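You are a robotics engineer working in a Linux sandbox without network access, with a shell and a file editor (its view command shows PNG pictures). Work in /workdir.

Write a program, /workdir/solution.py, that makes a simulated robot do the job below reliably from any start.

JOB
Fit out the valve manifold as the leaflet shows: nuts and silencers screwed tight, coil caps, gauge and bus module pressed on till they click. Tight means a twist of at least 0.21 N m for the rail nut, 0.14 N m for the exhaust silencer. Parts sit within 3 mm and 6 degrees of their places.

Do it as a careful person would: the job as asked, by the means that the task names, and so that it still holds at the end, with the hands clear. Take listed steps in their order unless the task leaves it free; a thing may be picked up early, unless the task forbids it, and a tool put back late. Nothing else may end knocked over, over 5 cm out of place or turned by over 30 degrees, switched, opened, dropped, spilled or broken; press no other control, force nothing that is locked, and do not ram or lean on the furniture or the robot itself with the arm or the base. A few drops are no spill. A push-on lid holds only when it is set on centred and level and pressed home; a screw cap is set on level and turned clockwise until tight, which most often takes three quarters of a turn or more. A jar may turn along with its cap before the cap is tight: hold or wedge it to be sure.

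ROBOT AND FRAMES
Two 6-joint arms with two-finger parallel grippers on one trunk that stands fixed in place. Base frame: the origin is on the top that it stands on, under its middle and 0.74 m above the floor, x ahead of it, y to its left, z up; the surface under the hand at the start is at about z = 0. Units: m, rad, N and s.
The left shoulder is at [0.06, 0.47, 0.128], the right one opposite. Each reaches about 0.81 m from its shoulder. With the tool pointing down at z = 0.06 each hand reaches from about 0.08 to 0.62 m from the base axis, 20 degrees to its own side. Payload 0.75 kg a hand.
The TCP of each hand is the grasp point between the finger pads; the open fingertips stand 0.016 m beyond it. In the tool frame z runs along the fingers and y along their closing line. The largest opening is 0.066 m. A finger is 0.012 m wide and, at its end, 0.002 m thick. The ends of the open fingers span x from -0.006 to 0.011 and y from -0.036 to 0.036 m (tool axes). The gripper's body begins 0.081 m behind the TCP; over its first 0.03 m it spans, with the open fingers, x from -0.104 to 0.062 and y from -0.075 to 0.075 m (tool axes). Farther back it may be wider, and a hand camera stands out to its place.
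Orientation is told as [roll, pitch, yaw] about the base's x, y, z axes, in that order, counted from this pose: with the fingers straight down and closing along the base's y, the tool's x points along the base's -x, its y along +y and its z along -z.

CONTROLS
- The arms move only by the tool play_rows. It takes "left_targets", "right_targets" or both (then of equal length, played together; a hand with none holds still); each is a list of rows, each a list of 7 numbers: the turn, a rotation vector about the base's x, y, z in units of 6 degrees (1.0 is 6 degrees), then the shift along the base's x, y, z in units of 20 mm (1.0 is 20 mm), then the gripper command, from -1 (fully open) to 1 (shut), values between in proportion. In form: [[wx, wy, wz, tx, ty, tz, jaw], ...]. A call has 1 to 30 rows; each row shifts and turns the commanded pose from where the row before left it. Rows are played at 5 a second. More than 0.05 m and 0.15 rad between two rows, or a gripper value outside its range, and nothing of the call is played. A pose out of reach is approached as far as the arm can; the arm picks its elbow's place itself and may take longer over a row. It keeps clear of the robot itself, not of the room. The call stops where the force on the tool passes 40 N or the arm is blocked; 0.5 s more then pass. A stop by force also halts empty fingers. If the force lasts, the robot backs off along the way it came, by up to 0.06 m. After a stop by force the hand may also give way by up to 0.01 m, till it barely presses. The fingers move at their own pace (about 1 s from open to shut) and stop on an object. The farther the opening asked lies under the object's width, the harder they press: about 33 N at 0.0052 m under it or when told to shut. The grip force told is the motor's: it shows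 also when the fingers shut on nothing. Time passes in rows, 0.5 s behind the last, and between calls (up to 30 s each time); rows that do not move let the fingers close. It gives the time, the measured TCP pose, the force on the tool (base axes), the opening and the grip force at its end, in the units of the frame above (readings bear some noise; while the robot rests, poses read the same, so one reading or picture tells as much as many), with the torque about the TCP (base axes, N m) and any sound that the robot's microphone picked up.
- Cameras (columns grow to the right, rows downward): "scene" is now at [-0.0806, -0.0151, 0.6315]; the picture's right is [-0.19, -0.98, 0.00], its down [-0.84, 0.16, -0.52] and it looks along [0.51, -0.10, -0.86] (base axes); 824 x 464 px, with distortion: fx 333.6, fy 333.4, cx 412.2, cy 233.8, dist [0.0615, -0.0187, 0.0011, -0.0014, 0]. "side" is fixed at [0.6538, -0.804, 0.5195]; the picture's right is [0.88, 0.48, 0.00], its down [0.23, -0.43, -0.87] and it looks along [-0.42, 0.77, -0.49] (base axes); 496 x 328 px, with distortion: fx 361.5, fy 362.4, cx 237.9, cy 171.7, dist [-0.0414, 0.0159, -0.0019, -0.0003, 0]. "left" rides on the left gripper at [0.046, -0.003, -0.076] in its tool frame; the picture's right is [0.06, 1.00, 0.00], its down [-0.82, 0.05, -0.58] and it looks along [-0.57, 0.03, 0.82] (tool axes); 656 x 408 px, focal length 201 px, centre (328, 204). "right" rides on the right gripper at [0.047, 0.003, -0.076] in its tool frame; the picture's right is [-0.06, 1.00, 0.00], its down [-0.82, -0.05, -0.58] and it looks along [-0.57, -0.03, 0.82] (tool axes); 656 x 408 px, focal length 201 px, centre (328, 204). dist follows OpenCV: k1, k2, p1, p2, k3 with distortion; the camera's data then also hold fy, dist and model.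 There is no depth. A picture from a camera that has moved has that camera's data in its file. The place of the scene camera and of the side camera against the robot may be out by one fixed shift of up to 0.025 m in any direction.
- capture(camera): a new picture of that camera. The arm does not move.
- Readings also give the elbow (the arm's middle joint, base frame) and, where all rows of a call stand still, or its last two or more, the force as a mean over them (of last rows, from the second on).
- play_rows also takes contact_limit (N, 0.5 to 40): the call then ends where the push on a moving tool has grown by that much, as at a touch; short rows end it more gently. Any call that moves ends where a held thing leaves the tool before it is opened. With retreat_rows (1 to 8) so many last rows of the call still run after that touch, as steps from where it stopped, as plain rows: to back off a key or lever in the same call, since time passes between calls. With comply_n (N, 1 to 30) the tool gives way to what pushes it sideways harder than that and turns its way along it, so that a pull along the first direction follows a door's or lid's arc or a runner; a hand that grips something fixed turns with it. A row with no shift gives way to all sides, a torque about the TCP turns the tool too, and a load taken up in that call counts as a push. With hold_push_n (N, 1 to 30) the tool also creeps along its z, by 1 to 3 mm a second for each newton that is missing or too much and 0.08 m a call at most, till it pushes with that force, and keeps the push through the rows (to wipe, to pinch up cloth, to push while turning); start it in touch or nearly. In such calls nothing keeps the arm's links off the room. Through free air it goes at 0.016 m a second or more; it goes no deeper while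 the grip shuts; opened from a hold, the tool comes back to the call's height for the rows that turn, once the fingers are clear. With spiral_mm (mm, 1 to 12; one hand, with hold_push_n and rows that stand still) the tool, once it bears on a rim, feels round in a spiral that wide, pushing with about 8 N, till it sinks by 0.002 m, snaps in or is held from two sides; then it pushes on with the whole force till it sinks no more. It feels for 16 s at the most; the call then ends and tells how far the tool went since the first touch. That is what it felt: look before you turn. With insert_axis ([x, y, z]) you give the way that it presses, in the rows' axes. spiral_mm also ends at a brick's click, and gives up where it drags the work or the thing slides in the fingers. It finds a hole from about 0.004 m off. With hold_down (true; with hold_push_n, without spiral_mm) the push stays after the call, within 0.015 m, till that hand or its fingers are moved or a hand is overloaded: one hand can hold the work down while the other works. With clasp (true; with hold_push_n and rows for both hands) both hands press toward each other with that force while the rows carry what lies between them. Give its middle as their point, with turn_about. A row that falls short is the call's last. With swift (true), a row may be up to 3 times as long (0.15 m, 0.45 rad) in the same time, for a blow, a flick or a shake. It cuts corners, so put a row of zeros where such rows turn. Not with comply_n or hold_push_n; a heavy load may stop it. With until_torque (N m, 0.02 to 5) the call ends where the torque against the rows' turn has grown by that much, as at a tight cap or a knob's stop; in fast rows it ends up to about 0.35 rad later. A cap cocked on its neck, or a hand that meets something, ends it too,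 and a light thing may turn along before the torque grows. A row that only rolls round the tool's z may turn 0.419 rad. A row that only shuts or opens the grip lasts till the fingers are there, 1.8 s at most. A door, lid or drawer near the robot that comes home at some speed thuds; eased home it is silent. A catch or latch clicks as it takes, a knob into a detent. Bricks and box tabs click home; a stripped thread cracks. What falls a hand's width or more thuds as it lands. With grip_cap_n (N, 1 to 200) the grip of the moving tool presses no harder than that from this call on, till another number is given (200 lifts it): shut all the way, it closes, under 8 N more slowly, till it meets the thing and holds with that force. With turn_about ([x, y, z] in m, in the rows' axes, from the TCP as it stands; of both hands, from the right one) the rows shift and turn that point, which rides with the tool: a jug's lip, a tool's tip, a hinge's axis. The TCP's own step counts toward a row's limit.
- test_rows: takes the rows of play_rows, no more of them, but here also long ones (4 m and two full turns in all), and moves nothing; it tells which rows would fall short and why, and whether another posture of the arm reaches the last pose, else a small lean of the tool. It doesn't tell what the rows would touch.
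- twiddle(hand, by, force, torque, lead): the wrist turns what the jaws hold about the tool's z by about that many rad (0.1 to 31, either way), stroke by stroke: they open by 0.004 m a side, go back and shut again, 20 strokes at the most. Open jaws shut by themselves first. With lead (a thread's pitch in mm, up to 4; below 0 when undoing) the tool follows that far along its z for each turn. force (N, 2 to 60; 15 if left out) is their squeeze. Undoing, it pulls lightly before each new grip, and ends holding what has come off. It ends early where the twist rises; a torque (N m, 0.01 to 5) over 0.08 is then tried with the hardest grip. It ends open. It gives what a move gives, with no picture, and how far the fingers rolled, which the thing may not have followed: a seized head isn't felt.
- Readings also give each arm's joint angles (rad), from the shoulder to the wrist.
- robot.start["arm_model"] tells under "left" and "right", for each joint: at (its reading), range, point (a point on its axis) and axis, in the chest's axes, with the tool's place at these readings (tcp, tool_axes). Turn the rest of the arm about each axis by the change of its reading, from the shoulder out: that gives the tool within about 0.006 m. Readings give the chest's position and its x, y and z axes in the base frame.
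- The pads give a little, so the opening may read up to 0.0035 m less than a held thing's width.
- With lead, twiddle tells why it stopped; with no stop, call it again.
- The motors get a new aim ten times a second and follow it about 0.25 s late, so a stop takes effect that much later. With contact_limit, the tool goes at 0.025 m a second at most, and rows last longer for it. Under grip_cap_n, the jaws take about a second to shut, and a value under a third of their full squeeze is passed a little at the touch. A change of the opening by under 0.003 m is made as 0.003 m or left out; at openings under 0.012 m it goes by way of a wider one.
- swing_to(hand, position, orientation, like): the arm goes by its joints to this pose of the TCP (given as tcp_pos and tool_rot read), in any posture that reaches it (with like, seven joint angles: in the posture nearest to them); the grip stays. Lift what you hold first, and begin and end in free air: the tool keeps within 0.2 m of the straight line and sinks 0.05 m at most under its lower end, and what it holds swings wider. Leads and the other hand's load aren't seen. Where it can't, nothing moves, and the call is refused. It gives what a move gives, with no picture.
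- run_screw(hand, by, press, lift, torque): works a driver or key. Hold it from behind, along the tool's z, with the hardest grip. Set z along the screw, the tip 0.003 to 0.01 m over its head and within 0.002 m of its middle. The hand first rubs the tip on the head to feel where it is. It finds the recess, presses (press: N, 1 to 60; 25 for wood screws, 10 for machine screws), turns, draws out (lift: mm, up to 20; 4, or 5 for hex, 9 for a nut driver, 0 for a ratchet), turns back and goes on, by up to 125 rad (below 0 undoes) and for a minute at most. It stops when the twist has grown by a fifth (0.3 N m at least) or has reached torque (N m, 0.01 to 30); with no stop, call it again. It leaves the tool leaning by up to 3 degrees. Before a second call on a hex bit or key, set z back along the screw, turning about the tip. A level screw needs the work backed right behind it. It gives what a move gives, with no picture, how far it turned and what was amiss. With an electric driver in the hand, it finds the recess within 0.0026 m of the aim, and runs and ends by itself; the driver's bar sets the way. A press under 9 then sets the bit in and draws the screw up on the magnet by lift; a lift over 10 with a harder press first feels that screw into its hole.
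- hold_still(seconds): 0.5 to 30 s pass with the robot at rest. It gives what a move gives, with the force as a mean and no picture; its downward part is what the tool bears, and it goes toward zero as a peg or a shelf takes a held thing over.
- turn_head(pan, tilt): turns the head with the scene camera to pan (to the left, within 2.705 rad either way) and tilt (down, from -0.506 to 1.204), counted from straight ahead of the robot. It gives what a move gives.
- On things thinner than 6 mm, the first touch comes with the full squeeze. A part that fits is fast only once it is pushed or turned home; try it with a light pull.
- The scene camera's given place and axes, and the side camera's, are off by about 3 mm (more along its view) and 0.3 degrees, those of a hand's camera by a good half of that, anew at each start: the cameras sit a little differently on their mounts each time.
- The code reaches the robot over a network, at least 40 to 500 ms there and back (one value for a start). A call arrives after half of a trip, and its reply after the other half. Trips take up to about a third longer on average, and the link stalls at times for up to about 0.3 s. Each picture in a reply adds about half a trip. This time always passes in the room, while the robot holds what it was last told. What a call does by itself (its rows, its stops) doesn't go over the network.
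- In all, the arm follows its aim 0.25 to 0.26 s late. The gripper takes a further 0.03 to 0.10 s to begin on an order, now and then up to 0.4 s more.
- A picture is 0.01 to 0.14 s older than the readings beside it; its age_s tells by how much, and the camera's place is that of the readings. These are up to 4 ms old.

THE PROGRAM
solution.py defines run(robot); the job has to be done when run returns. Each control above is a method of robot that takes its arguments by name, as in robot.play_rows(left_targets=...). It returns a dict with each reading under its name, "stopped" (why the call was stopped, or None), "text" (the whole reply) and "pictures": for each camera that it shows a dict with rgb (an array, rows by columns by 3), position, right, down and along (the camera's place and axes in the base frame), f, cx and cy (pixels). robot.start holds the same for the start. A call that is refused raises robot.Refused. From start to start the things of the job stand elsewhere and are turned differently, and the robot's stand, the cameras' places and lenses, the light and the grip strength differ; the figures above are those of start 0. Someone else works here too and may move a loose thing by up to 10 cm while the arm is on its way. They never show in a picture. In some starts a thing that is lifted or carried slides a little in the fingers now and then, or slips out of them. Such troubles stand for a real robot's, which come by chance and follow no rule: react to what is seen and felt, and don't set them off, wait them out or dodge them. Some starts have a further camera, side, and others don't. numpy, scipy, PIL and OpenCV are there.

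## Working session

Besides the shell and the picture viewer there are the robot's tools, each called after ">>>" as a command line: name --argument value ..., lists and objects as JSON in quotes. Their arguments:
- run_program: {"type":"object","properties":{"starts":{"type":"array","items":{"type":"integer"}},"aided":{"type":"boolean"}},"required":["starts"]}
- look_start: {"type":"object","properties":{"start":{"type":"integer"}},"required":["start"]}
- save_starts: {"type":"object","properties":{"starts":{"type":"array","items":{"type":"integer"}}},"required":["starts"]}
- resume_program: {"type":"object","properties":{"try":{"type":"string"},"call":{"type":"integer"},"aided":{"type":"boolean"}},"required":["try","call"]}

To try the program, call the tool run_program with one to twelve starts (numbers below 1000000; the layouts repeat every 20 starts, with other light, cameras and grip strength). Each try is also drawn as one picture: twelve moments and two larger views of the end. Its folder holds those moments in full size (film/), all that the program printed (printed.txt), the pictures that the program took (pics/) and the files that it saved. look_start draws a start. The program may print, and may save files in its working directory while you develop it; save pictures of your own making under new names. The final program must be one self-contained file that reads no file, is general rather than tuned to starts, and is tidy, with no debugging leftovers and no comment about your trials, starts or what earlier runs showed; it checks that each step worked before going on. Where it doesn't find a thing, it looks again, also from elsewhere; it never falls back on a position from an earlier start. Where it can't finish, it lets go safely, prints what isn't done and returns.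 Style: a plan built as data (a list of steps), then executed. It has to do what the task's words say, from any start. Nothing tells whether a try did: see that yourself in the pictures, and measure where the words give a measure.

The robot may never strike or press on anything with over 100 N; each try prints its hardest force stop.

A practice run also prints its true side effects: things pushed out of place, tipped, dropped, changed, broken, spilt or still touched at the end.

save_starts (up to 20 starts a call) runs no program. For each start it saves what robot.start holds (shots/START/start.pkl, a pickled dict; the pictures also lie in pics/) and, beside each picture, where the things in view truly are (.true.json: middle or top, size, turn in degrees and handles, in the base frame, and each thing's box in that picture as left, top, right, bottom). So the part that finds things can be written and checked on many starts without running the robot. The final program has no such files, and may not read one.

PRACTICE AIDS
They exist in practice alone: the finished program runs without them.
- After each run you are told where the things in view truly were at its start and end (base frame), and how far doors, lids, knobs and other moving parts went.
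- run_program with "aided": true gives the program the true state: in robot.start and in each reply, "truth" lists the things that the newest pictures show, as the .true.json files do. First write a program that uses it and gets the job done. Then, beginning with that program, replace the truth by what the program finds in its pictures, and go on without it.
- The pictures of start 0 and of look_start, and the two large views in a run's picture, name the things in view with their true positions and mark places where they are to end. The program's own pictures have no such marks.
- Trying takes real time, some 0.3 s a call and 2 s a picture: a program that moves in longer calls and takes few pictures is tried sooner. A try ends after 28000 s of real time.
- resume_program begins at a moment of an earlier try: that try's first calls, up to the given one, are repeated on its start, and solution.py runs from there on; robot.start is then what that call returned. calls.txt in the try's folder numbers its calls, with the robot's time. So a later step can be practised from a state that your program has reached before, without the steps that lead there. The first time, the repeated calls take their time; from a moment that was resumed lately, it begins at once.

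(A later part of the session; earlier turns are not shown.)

```bash
cd /workdir && cat src/d_vision.py src/f_search.py
```

```text
# ------------------------------------------------------------------------------------ pictures

def sample(image, uv):
    """The image's values at the places uv, an array of any shape that ends in (column, row)."""
    flat = np.nan_to_num(uv.reshape(-1, 2)).clip(-9, 9999).astype("f4")
    grid = np.resize(flat, (len(flat) // 256 + 1, 256, 2))
    values = cv2.remap(image, grid, None, cv2.INTER_LINEAR, borderMode=cv2.BORDER_REPLICATE)
    values = values.reshape(-1, *image.shape[2:])[:len(flat)]
    return values.reshape(*uv.shape[:-1], *image.shape[2:])


def camera_pose(data):
    axes = np.array([data["right"], data["down"], data["along"]]).T
    return pose(rot(rotvec(axes)), data["position"])


BLOOM = 0.35


class Picture:
    """One picture with its camera. A hand's camera also knows its fingers, which hide things.

    bloom is by how many pixels white spreads into black.
    """

    MEANS, SPREADS = (np.array(column, "f4") for column in zip(*PALETTE.values()))

    def __init__(self, data, camera=None, riders=(), placed=(), bloom=BLOOM):
        self.bloom = bloom
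        self.rgb = np.asarray(data["rgb"], "f4")
        self.size = np.array(self.rgb.shape[1::-1])
        self.focal = np.array([data["f"], data.get("fy", data["f"])])
        self.centre = np.array([data["cx"], data["cy"]]) - 0.5
        self.dist = np.array(data.get("dist", np.zeros(5)), float)
        self.pose = camera_pose(data) if camera is None else camera
        self.data = data  # DEV
        self.riders = list(riders)
        self.table = self.table_colour(placed)  # DEV
        self.smooth = cv2.GaussianBlur(self.rgb / self.table_colour(placed), (0, 0), 0.6)
        red, green, blue = cv2.split(np.log(self.smooth + 0.08))
        red, blue = red - green, blue - green
        damping = 1 / np.sqrt(1 + 2 * (red * red + blue * blue))
        self.tones = cv2.merge([red * damping, blue * damping, np.log(self.smooth.mean(2) + 0.08)])

    def table_colour(self, placed):
        """The colour of the bare table where it is well lit."""
        uv = np.mgrid[2:self.size[0]:6, 2:self.size[1]:6].reshape(2, -1).T
        pixels = sample(cv2.blur(self.rgb, (5, 5)), uv) + 1
        pale = (pixels.max(1) < 2.2 * pixels.min(1)) & (pixels[:, 1] > 60)
        near = pale & (np.abs(self.on_level(uv, 0)[:, :2] - [0.3, 0]) < [0.32, 0.54]).all(1)
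        bare = near & ~self.cover(placed, margin=12)[uv[:, 1], uv[:, 0]]
        pixels = pixels[next((mask for mask in (bare, near, pale) if mask.sum() > 80), ...)]
        return np.median(pixels[pixels[:, 1] >= np.median(pixels[:, 1])], axis=0)

    def project(self, points):
        """Pixels of points in the camera's frame."""
        xy = points[..., :2] / np.maximum(points[..., 2:], 1e-3)
        if self.dist.any():
            k1, k2, p1, p2, k3 = self.dist
            r2 = np.minimum((xy ** 2).sum(-1, keepdims=True), 3.5)
            radial = 1 + r2 * (k1 + r2 * (k2 + r2 * k3)) + 2 * (xy @ [[p2], [p1]])
            xy = xy * radial + r2 * [p2, p1]
        return xy * self.focal + self.centre

    def pixels(self, points):
        return self.project(apply(inverse(self.pose), points))

    def rays(self, uv):
        """Unit rays, in the camera's frame, through pixels."""
        xy = (np.reshape(uv, (-1, 2)) - self.centre) / self.focal
        if self.dist.any() and len(xy):
            xy = cv2.undistortPoints(xy[:, None], np.eye(3), self.dist)[:, 0]
        return unit(np.c_[xy, np.ones(len(xy))])

    def on_level(self, uv, height):
        """The points at a height that the pixels show."""
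        rays, eye = self.rays(uv) @ self.pose[:3, :3].T, self.pose[:3, 3]
        return eye + rays * ((height - eye[2]) / np.minimum(rays[:, 2:], -1e-3))

    def holds(self, uv, margin=3):
        return ((uv >= margin) & (uv < self.size - margin)).all(-1)

    def likeness(self, tones, colour):
        """How well tones go with a colour, from 0 to 1."""
        misfit = (((tones - self.MEANS[colour]) / self.SPREADS[colour]) ** 2).sum(-1)
        return 1 / (1 + (misfit / 12) ** 2)

    @cached_property
    def shares(self):
        """For each colour a map of how likely each pixel is to show it."""
        tones = cv2.split(self.tones)
        maps = []
        for means, spreads in zip(self.MEANS, self.SPREADS):
            misfit = sum(np.square((t - m) / s) for t, m, s in zip(tones, means, spreads))
            maps.append(1 / np.square(np.square(1 + misfit / 8)))
        maps = np.array(maps)
        return (maps / np.maximum(maps.max(0), 0.02)).astype("f2")

    def cover(self, placed, colours=PALETTE, margin=2):
        """A mask of the pixels taken by those solids of the placed shapes that have the colours."""
        mask = np.zeros(self.size[::-1], "u1")
        wanted = [COLOUR[name] for name in colours]
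        for shape, T in self.in_view(placed):
            for solid in shape.solids:
                corners = apply(T, solid.corners)
                if solid.colour in wanted and corners[:, 2].max() > 0.02:
                    uv = np.rint(self.project(corners)).clip(-30000, 30000).astype("i4")
                    cv2.fillConvexPoly(mask, cv2.convexHull(uv), 1)
        return cv2.dilate(mask, np.ones((2 * margin + 1,) * 2, "u1")) > 0

    def behind_or_before(self, shape, T, placed, slack=0.03):
        """Those placed shapes that may overlap a shape in the picture."""
        def cone(shape, T, slack=0.0):
            ray = apply(T, shape.middle) - self.pose[:3, 3]
            sine = (shape.radius + slack) / norm(ray)
            return unit(ray), np.arcsin(sine) if sine < 1 else np.pi

        axis, width = cone(shape, T, slack)
        return [other for other in placed for ray, spread in [cone(*other)]
                if np.arccos(np.clip(axis @ ray, -1, 1)) < width + spread]

    def in_view(self, placed):
        """The (shape, pose) pairs in the camera's frame, followed by what rides with it."""
        to_camera = inverse(self.pose)
        return [(shape, to_camera @ T) for shape, T in placed] + self.riders


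@dataclass
class Outline:
    """The visible edge points of some placed shapes.

    sides holds the colours due on either side of each, beyond tells which side is off the
    shape, and scale is the number of pixels to a millimetre.
    """
    owner: np.ndarray
    local: np.ndarray
    uv: np.ndarray
    normal: np.ndarray
    weight: np.ndarray
    sides: np.ndarray
    beyond: np.ndarray
    scale: np.ndarray


def outline(picture, placed, tracked, gap=1.3, most=2000):
    """The outline of those placed shapes whose indices are in tracked."""
    placed = picture.in_view(placed)
    owner, local, points, ends = [], [], [], []
    for k in tracked:
        shape, T = placed[k]
        edges = shape.edges[shape.edges_facing(inverse(T)[:3, 3])]
        owner.append(np.full(len(edges), k))
        local.append(edges[:, 0])
        points.append(apply(T, edges[:, 0]))
        ends.append(apply(T, edges[:, 0] + edges[:, 1]))
    owner, local, points, ends = map(np.concatenate, (owner, local, points, ends))
    uv = picture.project(points)
    along = picture.project(ends) - uv
    keep = np.flatnonzero(picture.holds(uv) & (points[:, 2] > 0.02))
    keep = keep[::len(keep) // most + 1]
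    owner, local, points, uv, along = (a[keep] for a in (owner, local, points, uv, along))
    normal = unit(along[:, ::-1] * [1, -1])
    probes = np.concatenate([uv, uv - gap * normal, uv + gap * normal])
    ranges, colour, face, hit = (a.reshape(3, len(uv), *a.shape[1:])
                                 for a in cast(placed, np.zeros(3), picture.rays(probes)))
    keep = ranges[0] > norm(points, axis=1) - 0.7 * MM
    keep &= (hit[1] == owner) | (hit[2] == owner)
    alike = colour[1] == colour[2]
    keep &= ~alike | (((face[1] * face[2]).sum(1) < 0.5) & (colour[1] != COLOUR["black"]))
    weight = np.minimum(norm(along, axis=1) / 3, 1.2) * np.where(alike, 0.4, 1.0)
    columns = (owner, local, uv, normal, weight, colour[1:].T, (hit[1:] != owner).T,
               picture.focal[0] * MM / points[:, 2])
    return Outline(*(column[keep] for column in columns))


def edge_candidates(picture, line, span, count=3):
    """The best edges across each outline point: their offsets, merits and steps in brightness."""
    steps = np.arange(-span - 3, span + 3.01, 0.5)
    places = line.uv[:, None] + steps[:, None] * line.normal[:, None]
    aside = line.normal[:, None, ::-1] * [0.9, -0.9]
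    profile = sum(sample(picture.smooth, places + k * aside) for k in (-1, 0, 1)) / 3
    change = profile[:, 3:] + profile[:, 2:-1] - profile[:, 1:-2] - profile[:, :-3]
    strength = norm(change, axis=2)
    tones = sample(picture.tones, places)
    likeness = [picture.likeness(tones, line.sides[:, k, None]) for k in (0, 1)]
    before, after = (np.maximum(likeness[k], 0.35 * line.beyond[:, k, None] * (1 - likeness[1 - k]))
                     for k in (0, 1))
    left, middle, right = strength[:, 3:-5], strength[:, 4:-4], strength[:, 5:-3]
    agreement = (np.maximum(before[:, :-11], before[:, 2:-9])
                 * np.maximum(after[:, 9:-2], after[:, 11:]))
    merit = middle ** 2 / (middle ** 2 + 0.12 ** 2) * agreement
    merit *= (middle > left) & (middle >= right)
    vertex = 0.25 * (right - left) / np.maximum(2 * middle - left - right, 1e-6)
    offsets = steps[5:-6] + 0.25 + vertex.clip(-0.25, 0.25)
    shade = profile.mean(2) + 0.03
    contrast = (shade[:, 10:-1] - shade[:, 1:-10]) / (shade[:, 10:-1] + shade[:, 1:-10])
    best = np.argsort(-merit, axis=1)[:, :count]
    return [np.take_along_axis(a, best, 1) for a in (offsets, merit, contrast)]


def leeway(degrees, millimetres):
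    """A freedom to turn about and shift along x, y and z by so much."""
    spreads = np.r_[np.broadcast_to(degrees, 3) * DEG, np.broadcast_to(millimetres, 3) * MM]
    return np.diag(spreads)[:, spreads > 0]


@dataclass
class Sighting:
    """A shape to match to a picture.

    freedom is a 6 x n matrix whose columns are the twists, about the shape's middle, by which
    its pose is in doubt; None means that it stands still in the room. A carried shape moves
    with the camera. support and extent come out of the match: the share of its outline that was
    found, and how much outline was due.
    """
    shape: Shape
    pose: np.ndarray
    freedom: np.ndarray = None
    carried: bool = False
    trust: float = 1.0
    support: float = 0.0
    extent: float = 0.0
    doubt: np.ndarray = None


def match(picture, sightings, camera_freedom=None, pivot=None, spans=(7, 3, 2)):
    """Moves the camera and the sightings so that their outlines fall on the picture's edges.

    The camera's freedom is about pivot. Gives the covariance that is left of its twist.
    """
    camera_freedom = np.zeros((6, 0)) if camera_freedom is None else camera_freedom
    pivot = picture.pose[:3, 3].copy() if pivot is None else pivot
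    freedoms = [camera_freedom] + [np.zeros((6, 0)) if s.freedom is None else s.freedom
                                   for s in sightings]
    stops = np.cumsum([0] + [f.shape[1] for f in freedoms])
    slots = [slice(a, b) for a, b in zip(stops, stops[1:])]
    camera, starts = picture.pose.copy(), [s.pose.copy() for s in sightings]
    middles = [apply(s.pose, s.shape.middle) for s in sightings]
    tracked = [k for k, s in enumerate(sightings) if s.trust > 0]
    trust = np.array([s.trust for s in sightings])
    bloom, bloom_freedom = picture.bloom, 0.2 * (camera_freedom.size > 0)
    state = np.zeros(stops[-1] + 1)
    information = np.eye(len(state))

    def place():
        motion = nudge(camera_freedom @ state[slots[0]], pivot)
        picture.pose, picture.bloom = motion @ camera, bloom + bloom_freedom * state[-1]
        for s, start, middle, freedom, slot in zip(sightings, starts, middles, freedoms[1:],
                                                   slots[1:]):
            s.pose = nudge(freedom @ state[slot], middle) @ start if freedom.size else start
            if s.carried:
                s.pose = motion @ s.pose

    def linearise(line):
        """How far each point now lies along its search line, and the slopes of that."""
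        points = np.zeros_like(line.local)
        for k in tracked:
            points[line.owner == k] = apply(sightings[k].pose, line.local[line.owner == k])
        seen = apply(inverse(picture.pose), points)
        across = line.normal * picture.focal / seen[:, 2:]
        pull = np.c_[across, -(across * seen[:, :2]).sum(1) / seen[:, 2]] @ picture.pose[:3, :3].T
        slopes = np.zeros((len(points), len(state)))
        for k in tracked:
            rows = line.owner == k
            movers = [(1, middles[k], k + 1)] + [(-1, pivot, 0)] * (not sightings[k].carried)
            for sign, centre, index in movers:
                if freedoms[index].size:
                    lever = np.c_[np.cross(points[rows] - centre, pull[rows]), pull[rows]]
                    slopes[rows, slots[index]] = sign * lever @ freedoms[index]
        return ((picture.project(seen) - line.uv) * line.normal).sum(1), slopes

    for span in spans:
        line = outline(picture, [(s.shape, s.pose) for s in sightings], tracked)
        if len(line.uv) < 3:
            found = np.zeros(len(line.uv))
            break
        offsets, merit, contrast = edge_candidates(picture, line, span)
        slack = np.hypot(1.0, 0.45 * line.scale)[:, None]
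        for width in np.geomspace(span / 2, 0.55, 6 if span > 3 else 3):
            moved, slopes = linearise(line)
            gaps = offsets - moved[:, None] + picture.bloom * contrast
            shares = merit * np.exp(-0.5 * (gaps / width) ** 2)
            found = np.minimum(2.5 * (merit * (np.abs(gaps) < slack)).max(1), 1)
            total = shares.sum(1) + 1e-9
            slopes[:, -1] = -bloom_freedom * (shares * contrast).sum(1) / total
            weight = line.weight * trust[line.owner] * total / (total + 0.15) / width ** 2
            information = slopes.T @ (slopes * weight[:, None]) + np.eye(len(state))
            wanted = (shares * gaps).sum(1) / total
            state += np.linalg.solve(information, slopes.T @ (weight * wanted) - state)
            place()
    covariance = np.linalg.inv(information)
    doubts = [f @ covariance[slot, slot] @ f.T for f, slot in zip(freedoms, slots)]
    for k in tracked:
        weight = line.weight * (line.owner == k) * (line.sides[:, 0] != line.sides[:, 1])
        sightings[k].extent = weight.sum()
        sightings[k].support = weight @ found / max(weight.sum(), 1e-9)
        sightings[k].doubt = doubts[k + 1]
    return doubts[0]


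def best_turn(picture, placed, turns, gap):
    """Which of some turns of the camera best lays the first shape's colours on the picture.

    Looks gap pixels to either side of the outline. Gives the score, from 0 to 1, and the turn.
    """
    line = outline(picture, placed, [0], gap, most=260)
    keep = line.sides[:, 0] != line.sides[:, 1]
    if keep.sum() < 8:
        return 0.0, np.eye(3)
    score = line.weight[keep] / line.weight[keep].sum()
    for side, sign in enumerate((-1, 1)):
        rays = picture.rays(line.uv[keep] + sign * gap * line.normal[keep])
        uv = picture.project(rays.astype("f4") @ turns)
        column, row = np.rint(uv).clip(0, picture.size - 1).astype(int).transpose(2, 0, 1)
        share, other = (picture.shares[line.sides[keep, k], row, column] for k in (side, 1 - side))
        share = np.maximum(share, 0.7 * line.beyond[keep, side] * (1 - other))
        score = score * np.where(picture.holds(uv), share, 0.5)
    score = score.sum(1)
    return score.max(), turns[score.argmax()].astype(float)


def turns_about(ray, step, count, rolls=(0,)):
    """A grid of turns that swing a ray aside by up to count steps, and roll about it."""
    axes = rot_between(UP, unit(ray)) * step
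    steps = range(-count, count + 1)
    return np.array([rot(axes @ v) for v in itertools.product(steps, steps, rolls)], "f4")


def turn_to_fit(picture, placed, reach):
    """Turns a camera that may be far off, by up to reach, till the first shape roughly fits."""
    ray = apply(inverse(picture.pose), placed[0][1][:3, 3])
    for step, gap in ((reach / 7, 3.5), (reach / 20, 2.0)):
        _, turn = best_turn(picture, placed, turns_about(ray, step, 7, range(-4, 5, 2)), gap)
        picture.pose = picture.pose @ pose(rot(rotvec(turn)))


def scan(picture, shape, poses, others, reach, step):
    """Slides each of some poses, level, by up to reach; gives (score, pose) pairs, best first."""
    results, turns, aimed = [], None, None
    for T in poses:
        middle = apply(T, shape.middle)
        ray = apply(inverse(picture.pose), middle)
        if aimed is None or norm(ray - aimed) > 0.02:
            turns, aimed = turns_about(ray, step / norm(ray), round(reach / step)), ray
        gap = max(1.3, 0.8 * step * picture.focal[0] / norm(ray))
        score, turn = best_turn(picture, [(shape, T)] + others, turns, gap)
        found = picture.on_level(picture.project(ray @ turn), middle[2])[0]
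        results.append((score, shift(*(found - middle)) @ T))
    return sorted(results, key=lambda result: -result[0])


# ------------------------------------------------------------------------------------ searching

NO_TURN = np.eye(3, dtype="f4")[None]
CELL = 2.5 * MM
LOOKALIKES = {"black": ("black", "slate"), "metal": ("metal", "slate", "white", "black"),
              "brass": ("brass", "yellow"), "yellow": ("brass", "yellow")}


def find_manifold(picture):
    """The manifold's pose in a picture of the whole table, or None."""
    poses = [pose(rot_z(-90 * DEG), (x, y, 0))
             for x in np.arange(0.2, 0.5, 0.08) for y in np.arange(-0.24, 0.25, 0.08)]
    rough = scan(picture, MANIFOLD, poses, [], 0.044, 0.004)[:3]
    poses = [T @ pose(rot_z(angle * DEG)) for _, T in rough for angle in range(-6, 7, 2)]
    best = scan(picture, MANIFOLD, poses, [], 0.01, 0.002)[0][1]
    sighting = Sighting(MANIFOLD, best, leeway((0, 0, 2), (10, 10, 0)))
    match(picture, [sighting], leeway(0.3, 6), spans=(3, 2))
    return sighting.pose if sighting.support > 0.6 else None


def find_leaflet(picture, manifold):
    """The pose of the leaflet, which stands behind the manifold."""
    poses = [manifold @ pose(rot_z(angle * DEG), (x, 0.235, 0))
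             for x in np.arange(-0.24, 0.25, 0.06) for angle in (-6, -2, 2, 6)]
    best = scan(picture, LEAFLET, poses, [], 0.04, 0.005)[0][1]
    sighting = Sighting(LEAFLET, best, leeway((0, 0, 3), (8, 8, 0)))
    match(picture, [sighting], spans=(4, 2))
    return sighting.pose


def exposure(picture, shape, T, others):
    """The share of a shape that lies in the picture with nothing before it."""
    points = apply(inverse(picture.pose) @ T, shape.edges[::4, 0])
    ranges = cast(picture.in_view(others + [(shape, T)]), np.zeros(3), unit(points))
    free = (ranges[3] == len(others)) | (ranges[0] > norm(points, axis=1) - MM)
    return np.mean(free & picture.holds(picture.project(points)) & (points[:, 2] > 0.02))


def refine(picture, shape, T, others, freedom):
    """Matches one shape to a picture; gives how well it fits, from 0 to 1, and its pose."""
    sighting = Sighting(shape, T, freedom)
    match(picture, [sighting] + [Sighting(*other, trust=0) for other in others], spans=(4, 2))
    gap = np.hypot(1.5, picture.focal[0] * 1.2 * MM / norm(T[:3, 3] - picture.pose[:3, 3]))
    colours, _ = best_turn(picture, [(shape, sighting.pose)] + others, NO_TURN, gap)
    shown = sighting.extent / (sighting.extent + 1.5)
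    return shown * np.sqrt(colours * sighting.support), sighting.pose


ON_LEVEL = leeway((0.3, 0.3, 8), (5, 5, 0.4))


def spun(T, shape, angle):
    """A pose turned about the upright through its shape's middle."""
    return nudge(np.r_[UP * angle, 0, 0, 0], apply(T, shape.middle)) @ T


def best_fit(picture, shape, poses, others, reach):
    """The best fit of a shape that lies within reach of one of some rough poses."""
    others = picture.behind_or_before(shape, poses[0], others)
    fine = 2.5 * MM / shape.radius
    fits = []
    for _, rough in scan(picture, shape, poses, others, reach, 3 * MM)[:2]:
        nearby = [spun(rough, shape, k * fine) for k in (0, -1, 1)]
        T = scan(picture, shape, nearby, others, 4.5 * MM, 1.5 * MM)[0][1]
        fits.append(refine(picture, shape, T, others, ON_LEVEL))
    return max(fits, key=lambda fit: fit[0])


def patches(picture, kind, manifold, placed):
    """Yields places on the table that show a kind's colour for no known reason, clearest first.

    Each comes as a pose; for the rail it also tells the direction.
    """
    leaflet = [pair for pair in placed if pair[0] is LEAFLET]
    alike = LOOKALIKES.get(kind.colour, [kind.colour])
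    known = picture.cover(placed, alike) | picture.cover(leaflet)
    odd = ((picture.shares[COLOUR[kind.colour]] > 0.8) & ~known).astype("f4")
    x, y = np.meshgrid(np.arange(-0.64, 0.64, CELL), np.arange(-0.40, 0.38, CELL))
    ground = np.stack([x, y, DECK * MM * ((np.abs(x) < 0.145) & (np.abs(y) < 0.073))], -1)
    seen = apply(inverse(picture.pose) @ manifold, ground * [1, 1, 0] + kind.shape.middle * UP)
    uv = picture.project(seen)
    plan = sample(odd, uv) * picture.holds(uv) * (seen[..., 2] > 0.02)
    size = max(3, round(0.8 * (kind.shape.high - kind.shape.low)[:2].min() / CELL))
    if kind is RAIL:
        angles = np.arange(0, 180, 3) * DEG
        along, across = np.meshgrid(*[np.arange(-54, 55)] * 2)
        bars = [(np.abs(across * np.cos(a) - along * np.sin(a)) < 3) & (np.hypot(along, across) < 54)
                for a in angles]
        layers = (cv2.filter2D(plan, -1, bar.astype("f4") / bar.sum()) for bar in bars)
    else:
        angles, layers = [0], [cv2.blur(plan, (size, size)) - 0.8 * cv2.blur(plan, (33, 33))]
    density, direction = np.zeros_like(plan), np.zeros_like(plan)
    for angle, layer in zip(angles, layers):
        direction[layer > density], density = angle, np.maximum(density, layer)
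    density = cv2.GaussianBlur(density, (0, 0), 1.5)
    for _ in range(3 * kind.count + 6):
        row, column = np.unravel_index(density.argmax(), density.shape)
        if density[row, column] < 0.16:
            return
        cv2.circle(density, (int(column), int(row)), 9, 0, -1)
        yield manifold @ pose(rot_z(direction[row, column]), ground[row, column] * [1, 1, 0])


def identify(picture, kind, spot, others, fallen):
    """The best fit of a kind of part at a spot, either upright or fallen over."""
    if kind is RAIL:
        steps = [pose(rot_z(angle * DEG)) @ shift(x)
                 for x in (0, -0.04, 0.04, -0.08, 0.08) for angle in (0, -2.5, 2.5)]
    else:
        steps = [pose(rot_z(angle * DEG)) for angle in range(0, 360 // (1 if fallen else kind.folds), 15)]
    rests = kind.rests[1:] if fallen else kind.rests[:1]
    poses = [spot @ step @ rest for rest in rests for step in steps]
    return best_fit(picture, kind.shape, poses, others, 0.03 if kind is GAUGE else 0.021)
```

```bash
cd /workdir && cat src/g_bench.py src/h_grasp.py
```

```text
# ----------------------------------------------------------------------------------- the bench

@dataclass(eq=False)
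class Part:
    kind: Kind
    pose: np.ndarray
    seen_from: float = 1.0
    fitted: bool = False

    @property
    def middle(self):
        return apply(self.pose, self.kind.shape.middle)


@dataclass(eq=False)
class Seat:
    """A place for a part, as a pose in the manifold's frame.

    Coming down, the part meets it at the height entry. It then sinks to the height rest, and the
    remainder of the way it has to be pressed or screwed.
    """
    name: str
    kind: Kind
    place: np.ndarray
    entry: float = 0.0
    rest: float = 0.0


def misfit(kind, T, goal):
    """How far a part at T is from a goal pose: aside, above and turned."""
    local, (*aside, above) = inverse(goal) @ T, T[:3, 3] - goal[:3, 3]
    turn = wrap(heading(local), 2 * np.pi / kind.folds) * (kind.folds != ROUND)
    return norm(aside), above, np.hypot(lean(local), turn)


class Bench:
    """What is known of the things on the table, kept up to date from the pictures."""

    CLOSE = 0.24
    SURE, LIKELY = 0.8, 0.55

    def __init__(self, arms, manifold, leaflet):
        self.arms = arms
        self.calibration = Calibration(arms, manifold)
        self.leaflet = inverse(manifold) @ leaflet
        self.parts = []
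        self.ruled_out = []
        self.upset = {GAUGE}

    @property
    def manifold(self):
        return self.calibration.manifold

    def lying(self):
        return [part for part in self.parts if all(part is not arm.load for arm in self.arms)]

    def loose(self, kind=None):
        return [part for part in self.lying() if not part.fitted and kind in (None, part.kind)]

    def placed(self, but=None):
        """Everything that stands on the table, as (shape, pose) pairs."""
        return ([(MANIFOLD, self.manifold), (RACK, self.manifold),
                 (LEAFLET, self.manifold @ self.leaflet), (TRUNK, np.eye(4))]
                + [(part.kind.shape, part.pose) for part in self.lying() if part is not but])

    def goal(self, seat):
        return self.manifold @ seat.place

    def sits(self, seat, T):
        """Whether a part at T rests in a seat."""
        aside, above, turned = misfit(seat.kind, T, self.goal(seat))
        return aside < 2.2 * MM and above < seat.rest + 2 * MM and turned < 5 * DEG

    def forget(self, part):
        self.parts.remove(part)
        self.ruled_out.append(part)

    def locate(self, picture, part, freedom=leeway(3, 3)):
        """Corrects the pose of a part that may be tilted; tells whether it is there."""
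        others = picture.behind_or_before(part.kind.shape, part.pose, self.placed(but=part))
        score, T = refine(picture, part.kind.shape, part.pose, others, freedom)
        log('  locate', part.kind.name, '%.2f' % score, off(T, part.pose), truth_near(part.kind.name, T[:3, 3]))  # DEV
        if score > 0.5:
            part.pose = T
        return score > 0.5

    def look(self, arm):
        """A picture from a hand, which also tells where the hand is and how it holds its load."""
        picture = arm.picture(self.placed())
        if arm.load:
            picture.riders.append((arm.load.kind.shape, inverse(arm.mount) @ arm.hold))
        self.find_hand(arm, picture)
        if arm.load:
            picture.riders.pop()
            self.find_load(arm, picture)
        keep(picture, self, arm)  # DEV
        return picture

    def find_hand(self, arm, picture):
        """Improves the calibration if the picture shows enough of the manifold."""
        if norm(arm.tool[:2, 3] - self.manifold[:2, 3]) > 0.27:
            return
        freedom, pivot = self.calibration.freedom(arm), arm.tool[:3, 3]
        spread = norm(freedom[:3], 2) + norm(freedom[3:], 2) / 0.2
        if spread > 2 * DEG:
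            turn_to_fit(picture, self.placed()[:1], min(1.2 * spread, 14 * DEG))
        sightings = [Sighting(*pair, trust=pair[0] is MANIFOLD) for pair in self.placed()]
        match(picture, sightings, freedom, pivot, spans=(9, 5) if spread > 2 * DEG else (5,))
        pivot = (picture.pose @ inverse(arm.nominal_mount))[:3, 3]
        doubt = match(picture, sightings, leeway(2, 6), pivot, spans=(3, 2))
        tw = twist_between(arm.tool, picture.pose @ inverse(arm.mount))  # DEV
        log('  hand sup %.2f ext %.0f' % (sightings[0].support, sightings[0].extent), 'innov', tw[:3] / DEG, tw[3:] / MM, 'sd', np.sqrt(np.diag(doubt))[3:] / MM * 10)  # DEV
        if sightings[0].support > 0.8 and sightings[0].extent > 150:
            before = self.manifold
            arm.bloom += 0.3 * (picture.bloom - arm.bloom)
            self.calibration.add(arm, picture.pose, doubt)
            for part in self.parts:
                part.pose = self.manifold @ inverse(before) @ part.pose
        picture.pose, picture.bloom = arm.tool @ arm.mount, arm.bloom

    def find_load(self, arm, picture):
        """Finds how the part sits in the fingers, where it may have slid or swung."""
        shape, tool = arm.load.kind.shape, arm.tool
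        freedom = np.kron(np.eye(2), tool[:3, :3]) @ leeway((1, 3, 1), (1.5, 0.5, 1.2))
        others = picture.behind_or_before(shape, tool @ arm.hold, self.placed())

        def fit(T):
            sighting = Sighting(shape, T, freedom, trust=0.3)
            match(picture, [sighting] + [Sighting(*other, trust=0) for other in others])
            return sighting

        def colours(T):
            return best_turn(picture, [(shape, T)] + others, NO_TURN, 4)[0]

        best = fit(tool @ arm.hold)
        first = best.support  # DEV
        if best.support < 0.85:
            slid = [tool @ nudge(np.r_[0, a * DEG, 0, x * MM, 0, z * MM], UP * 0.01) @ arm.hold
                    for a in range(-24, 25, 12) for x in range(-8, 9, 4) for z in range(-4, 9, 4)]
            rival = max(map(fit, sorted(slid, key=colours)[-4:]), key=lambda s: s.support)
            best = rival if rival.support > best.support + 0.07 else best
        tw = twist_between(arm.hold, inverse(tool) @ best.pose)  # DEV
        log('  load sup %.2f>%.2f ext %.0f' % (first, best.support, best.extent), 'change', tw[:3] / DEG, tw[3:] / MM)  # DEV
        if best.support > 0.55:
            arm.hold = inverse(tool) @ best.pose

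    def overview(self, data):
        """A picture from a fixed camera, with the camera's place corrected by the manifold."""
        picture = Picture(data, placed=self.placed())
        turn_to_fit(picture, self.placed()[:1], 2.5 * DEG)
        middle = picture.pixels(self.manifold[:3, 3])
        picture.pose = camera_pose(data)
        picture.pose[:3, 3] += self.manifold[:3, 3] - picture.on_level(middle, self.manifold[2, 3])[0]
        bodies = [pair for arm in self.arms for pair in arm.body()]
        sightings = [Sighting(*pair, trust=pair[0] is MANIFOLD) for pair in self.placed() + bodies]
        match(picture, sightings, leeway(0.3, 10), spans=(4, 2))
        picture.riders = picture.in_view(bodies)
        keep(picture, self, None)  # DEV
        return picture

    def survey(self, picture, within=2.0):
        """Checks the loose parts that a picture shows from near enough, and seeks missing ones."""
        eye = picture.pose[:3, 3]
        for part in sorted(self.loose(), key=lambda part: norm(part.middle - eye)):
            if norm(part.middle - eye) < within:
                self.check(picture, part)
        for kind in KINDS:
            if self.missing(kind):
                self.seek(picture, kind, within)

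    def missing(self, kind):
        return kind.count - sum(part.kind is kind for part in self.parts)

    def check(self, picture, part):
        """Corrects the pose of a loose part, or forgets the part if it isn't there."""
        shape, distance = part.kind.shape, norm(part.middle - picture.pose[:3, 3])
        others = picture.behind_or_before(shape, part.pose, self.placed(but=part), 0.06)
        if exposure(picture, shape, part.pose, others) < 0.6:
            return
        score, T = best_fit(picture, shape, [part.pose], others, 0.012)
        if score < (self.SURE if distance < self.CLOSE else self.LIKELY):
            spot = pose(rot_z(heading(part.pose)), [*part.middle[:2], self.manifold[2, 3]])
            score, T = max((score, T), self.recognise(picture, part.kind, spot, others),
                           key=lambda fit: fit[0])
        log('  check', part.kind.name, '%.2f d=%.2f' % (score, distance), T[:3, 3] / MM, 'moved', (T[:3, 3] - part.pose[:3, 3]) / MM, 'lean %.0f' % (lean(T) / DEG))  # DEV
        if score > self.LIKELY:
            if distance < max(self.CLOSE, part.seen_from):
                part.pose, part.seen_from = T, distance
        elif distance < self.CLOSE or score < 0.35:
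            self.forget(part)

    def recognise(self, picture, kind, spot, others):
        upright = identify(picture, kind, spot, others, fallen=False)
        close = norm(spot[:3, 3] - picture.pose[:3, 3]) < self.CLOSE
        if upright[0] > (self.SURE if kind in self.upset else self.LIKELY * close):
            return upright
        fallen = identify(picture, kind, spot, others, fallen=True)
        return fallen if fallen[0] > upright[0] + 0.06 else upright

    def seek(self, picture, kind, within):
        """Adds the likeliest parts of a kind that a picture shows."""
        eye, placed, fits = picture.pose[:3, 3], self.placed(), []
        for spot in patches(picture, kind, self.manifold, placed):
            distance = norm(spot[:3, 3] - eye)
            taken = [T[:3, 3] for score, T in fits if score > 0.65]
            if distance > self.CLOSE:
                taken += [part.middle for part in self.ruled_out if part.kind is kind]
            if distance < within and all(norm(spot[:2, 3] - p[:2]) > kind.shape.radius for p in taken):
                fits.append(self.recognise(picture, kind, spot, placed))
            if sum(score > self.SURE for score, _ in fits) >= self.missing(kind):
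                break
        for score, T in sorted(fits, key=lambda fit: -fit[0]):
            part = Part(kind, T, norm(T[:3, 3] - eye))
            if score > self.LIKELY and self.missing(kind) and gap_to(part.middle[None], self.placed()) > 4 * MM:
                self.parts.append(part)
                log('  found', kind.name, '%.2f' % score, T[:3, 3] / MM, 'lean %.0f' % (lean(T) / DEG))  # DEV


# -------------------------------------------------------------------------------------- grasps

@dataclass
class Grasp:
    """How an arm takes a part to a seat; hold is the part's pose in the tool frame."""
    arm: Arm
    width: float
    hold: np.ndarray
    pick: np.ndarray
    pick_opening: float
    seat: Seat
    drop_opening: float
    cost: float


def hand_gap(tool, opening, placed):
    """How near the gripper comes to the table or to any of the placed shapes."""
    points = apply(tool, HAND_POINTS + HAND_SIDES * opening)
    table = (points[:, 2] - HAND_MARGINS).min()
    return table if table < -2 * MM else min(gap_to(points, placed, HAND_MARGINS), table)


def awkwardness(arm, tools):
    """A cost for each of an array of tool poses; infinite where the arm can't work so."""
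    strain, slant = arm.strain(tools), np.arccos(np.clip(-tools[..., 2, 2], -1, 1))
    usable = (strain < 1) & (slant < 62 * DEG) & (np.abs(tools[..., 2, 1]) < 0.5)
    roll = backward(arm.shoulder, tools)[..., 5]
    cost = strain ** 2 + slant + slant ** 2 + 8 * np.abs(tools[..., 2, 1]) + 0.02 * roll ** 2
    return np.where(usable, cost, np.inf)


class Planner:
    """Works out how to take one part to a seat, if need be by way of other places."""

    PITCHES = (*range(-180, 180, 15), -52, -38, -8, 8, 38, 52)
    # Beside a wall the fingers come in canted; the part lines up with them as they shut.
    CANTS = np.array([0, -9, 9, -18, 18]) * DEG
    # By how many mm each finger may stand off the part, the room that it then needs, and the cost.
    PICK_SPARES = ((9, 2.0, 0), (6, 1.5, 0.4), (3.5, 1, 1.2), (2.5, -1, 6))
    DROP_SPARES = ((5, 2.0, 0), (3.5, 1, 0.2), (2.5, 0, 1))
    EASY, HOPELESS = 4, 50

    def __init__(self, bench, part):
        self.bench, self.part, self.kind = bench, part, part.kind
        self.placed, self.known = bench.placed(but=part), {}
        self.turns = self.kind.twins(np.eye(4))
        holds = []
        for (place, axis, width, dislike), flip, pitch, depth in itertools.product(
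                self.kind.grips, (0, 180), self.PITCHES, (8, 12)):
            R = rot_z((flip + 90 * (axis != "y")) * DEG) @ DOWNWARD @ rot_y(pitch * DEG)
            canted = [pose(R @ rot_x(cant), np.array(place) * MM)
                      @ shift(z=-(depth + abs(cant) * (width / 2 + 4)) * MM) for cant in self.CANTS]
            holds.append((canted, width * MM, dislike + depth / 4 - 2))
        self.tools, self.widths, self.dislikes = map(np.array, zip(*holds))

    def room_to_open(self, tool, width, spares):
        """The widest opening for which the fingers have room, and a cost for having little."""
        key = (tool.round(4) + 0.0).tobytes(), spares
            self.known[key] = None, np.inf
            shut = hand_gap(tool, width, self.placed)
            for spare, least, cost in spares:
                opening = min(width + 2 * spare * MM, WIDEST)
                if shut > least * MM and hand_gap(tool, opening, self.placed) > least * MM:
                    self.known[key] = opening, cost
                    break

    def roomiest(self, tools, costs, width, spares, limit):
        """The cost, index and opening of the cheapest of some tool poses, counting their room."""
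        best = np.inf, None, None
        for k in np.argsort(costs):
            if costs[k] >= min(limit, best[0]):
                break
            opening, extra = self.room_to_open(tools[k], width, spares)
            if costs[k] + extra < best[0]:
                best = costs[k] + extra, k, opening
        return best

    def grasp(self, start, seats, limit=HOPELESS):
        """The easiest way to take the part from a pose to one of some seats, or None."""
        seats = self.twins(seats)
        picks = (start @ self.turns @ self.tools[:, :, None]).reshape(len(self.tools), -1, 4, 4)
        drops = np.array([self.bench.goal(seat) for seat in seats]) @ self.tools[:, :1]
        best = None
        for arm in self.bench.arms:
            travel = 0.1 * norm(picks[..., :3, :] - arm.tool[:3], axis=(-2, -1))
            pick_costs = awkwardness(arm, picks) + travel + self.dislikes[:, None]
            drop_costs = 1.5 * awkwardness(arm, drops)
            bounds = pick_costs.min(1) + drop_costs.min(1)
            for hold in np.argsort(bounds):
                if bounds[hold] >= limit:
                    break
                width = self.widths[hold]
                cost, pick, pick_opening = self.roomiest(
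                    picks[hold], pick_costs[hold], width, self.PICK_SPARES, limit)
                extra, drop, drop_opening = self.roomiest(
                    drops[hold], drop_costs[hold], width, self.DROP_SPARES, limit - cost)
                if cost + extra < limit:
                    limit = cost + extra
                    held = inverse(self.tools[hold, 0])
                    best = Grasp(arm, width, held, picks[hold, pick], pick_opening, seats[drop],
                                 drop_opening, limit)
        return best

    def twins(self, seats):
        return [replace(seat, place=seat.place @ turn) for seat in seats for turn in self.turns]

    @cached_property
    def free_spots(self):
        """Some clear places on the table: between the arms, and in easy reach of each."""
        level = self.bench.manifold[2, 3]
        grid = np.mgrid[0.1:0.5:0.02, -0.44:0.45:0.02, level:level + 1].reshape(3, -1).T
        probes = grid + UP * 4 * MM
        room = np.min([shape.distance(apply(inverse(T), probes)) for shape, T in self.placed], 0)
        cramped = 3 * np.maximum(0.055 - room + min(self.kind.shape.radius, 0.05), 0)
        ranges = np.array([norm((grid - arm.shoulder)[:, :2], axis=1) for arm in self.bench.arms])
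        spots = []
        for cost in (ranges.max(0), *(np.abs(ranges - 0.38) + 0.2 * np.abs(grid[:, 1]))):
            cost = np.where(room > 0.04, cost + cramped, np.inf)
            for _ in range(2):
                if np.isfinite(cost.min()):
                    spots.append(grid[cost.argmin()])
                    cost[norm(grid - spots[-1], axis=1) < 0.07] = np.inf
        return [inverse(self.bench.manifold) @ shift(*spot) for spot in spots]

    def on_table(self, rests, angles):
        """Seats on the table in which the part has room."""
        seats = [Seat("the table", self.kind, spot @ pose(rot_z(angle * DEG)) @ rest)
                 for spot in self.free_spots for rest in rests for angle in angles]
        points = self.kind.shape.edges[::5, 0]
        return [seat for seat in seats
                if gap_to(apply(self.bench.goal(seat), points), self.placed) > 0.01]

    @cached_property
    def stands(self):
        """Seats in which the part can be set down upright; one with a stem needs a hole."""
        if not self.kind.stem:
            return self.on_table(self.kind.rests[:1], range(0, 360 // self.kind.folds, 30))
        holes = [np.r_[at, RACK_TOP] * MM for at in RACK_HOLES]
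        others = [part.middle for part in self.bench.lying() if part is not self.part]
        return [Seat("the rack", self.kind, shift(*hole - UP * self.kind.stem), self.kind.stem)
                for hole in holes
                if all(norm((p - apply(self.bench.manifold, hole))[:2]) > 0.04 for p in others)]

    @cached_property
    def beds(self):
        """Seats in which the part can be laid down in other ways."""
        return self.on_table(self.kind.rests[1:], range(0, 360, 45))

    def by_way_of(self, stops, seats, limit=HOPELESS):
        """The first grasp of the easiest way to some seats that leads over one of some stops."""
        best = None
        for stop in stops if seats else ():
            first = self.grasp(self.part.pose, [stop], limit)
            second = first and self.grasp(self.bench.goal(stop), seats, limit - first.cost)
            if second:
                limit = first.cost + second.cost
                best = replace(first, cost=limit)
        return best

    def first_move(self, seat):
        """The grasp with which to begin taking the part to a seat, or None."""
        direct = self.grasp(self.part.pose, [seat])
        if direct and direct.cost < self.EASY:
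            return direct
        return (self.by_way_of(self.stands, [seat], direct.cost - 1 if direct else self.HOPELESS)
                or direct
                or self.by_way_of(self.beds, [seat] + self.stands[::2])
                or self.by_way_of(self.beds[::3], self.beds[::7]))

    def spare_seat(self, arm):
        """A seat in which an arm can leave the part as it now holds it, and the opening there."""
        for seats in map(self.twins, (self.stands, self.beds)):
            tools = np.array([self.bench.goal(seat) @ inverse(arm.hold) for seat in seats])
            costs = awkwardness(arm, tools) if seats else []
            for k in np.argsort(costs)[:np.isfinite(costs).sum()]:
                opening, _ = self.room_to_open(tools[k], arm.opening + 2 * MM, self.DROP_SPARES)
                if opening:
                    return seats[k], opening
        raise Trouble(f"there is nowhere to leave the {self.kind.name}")
```

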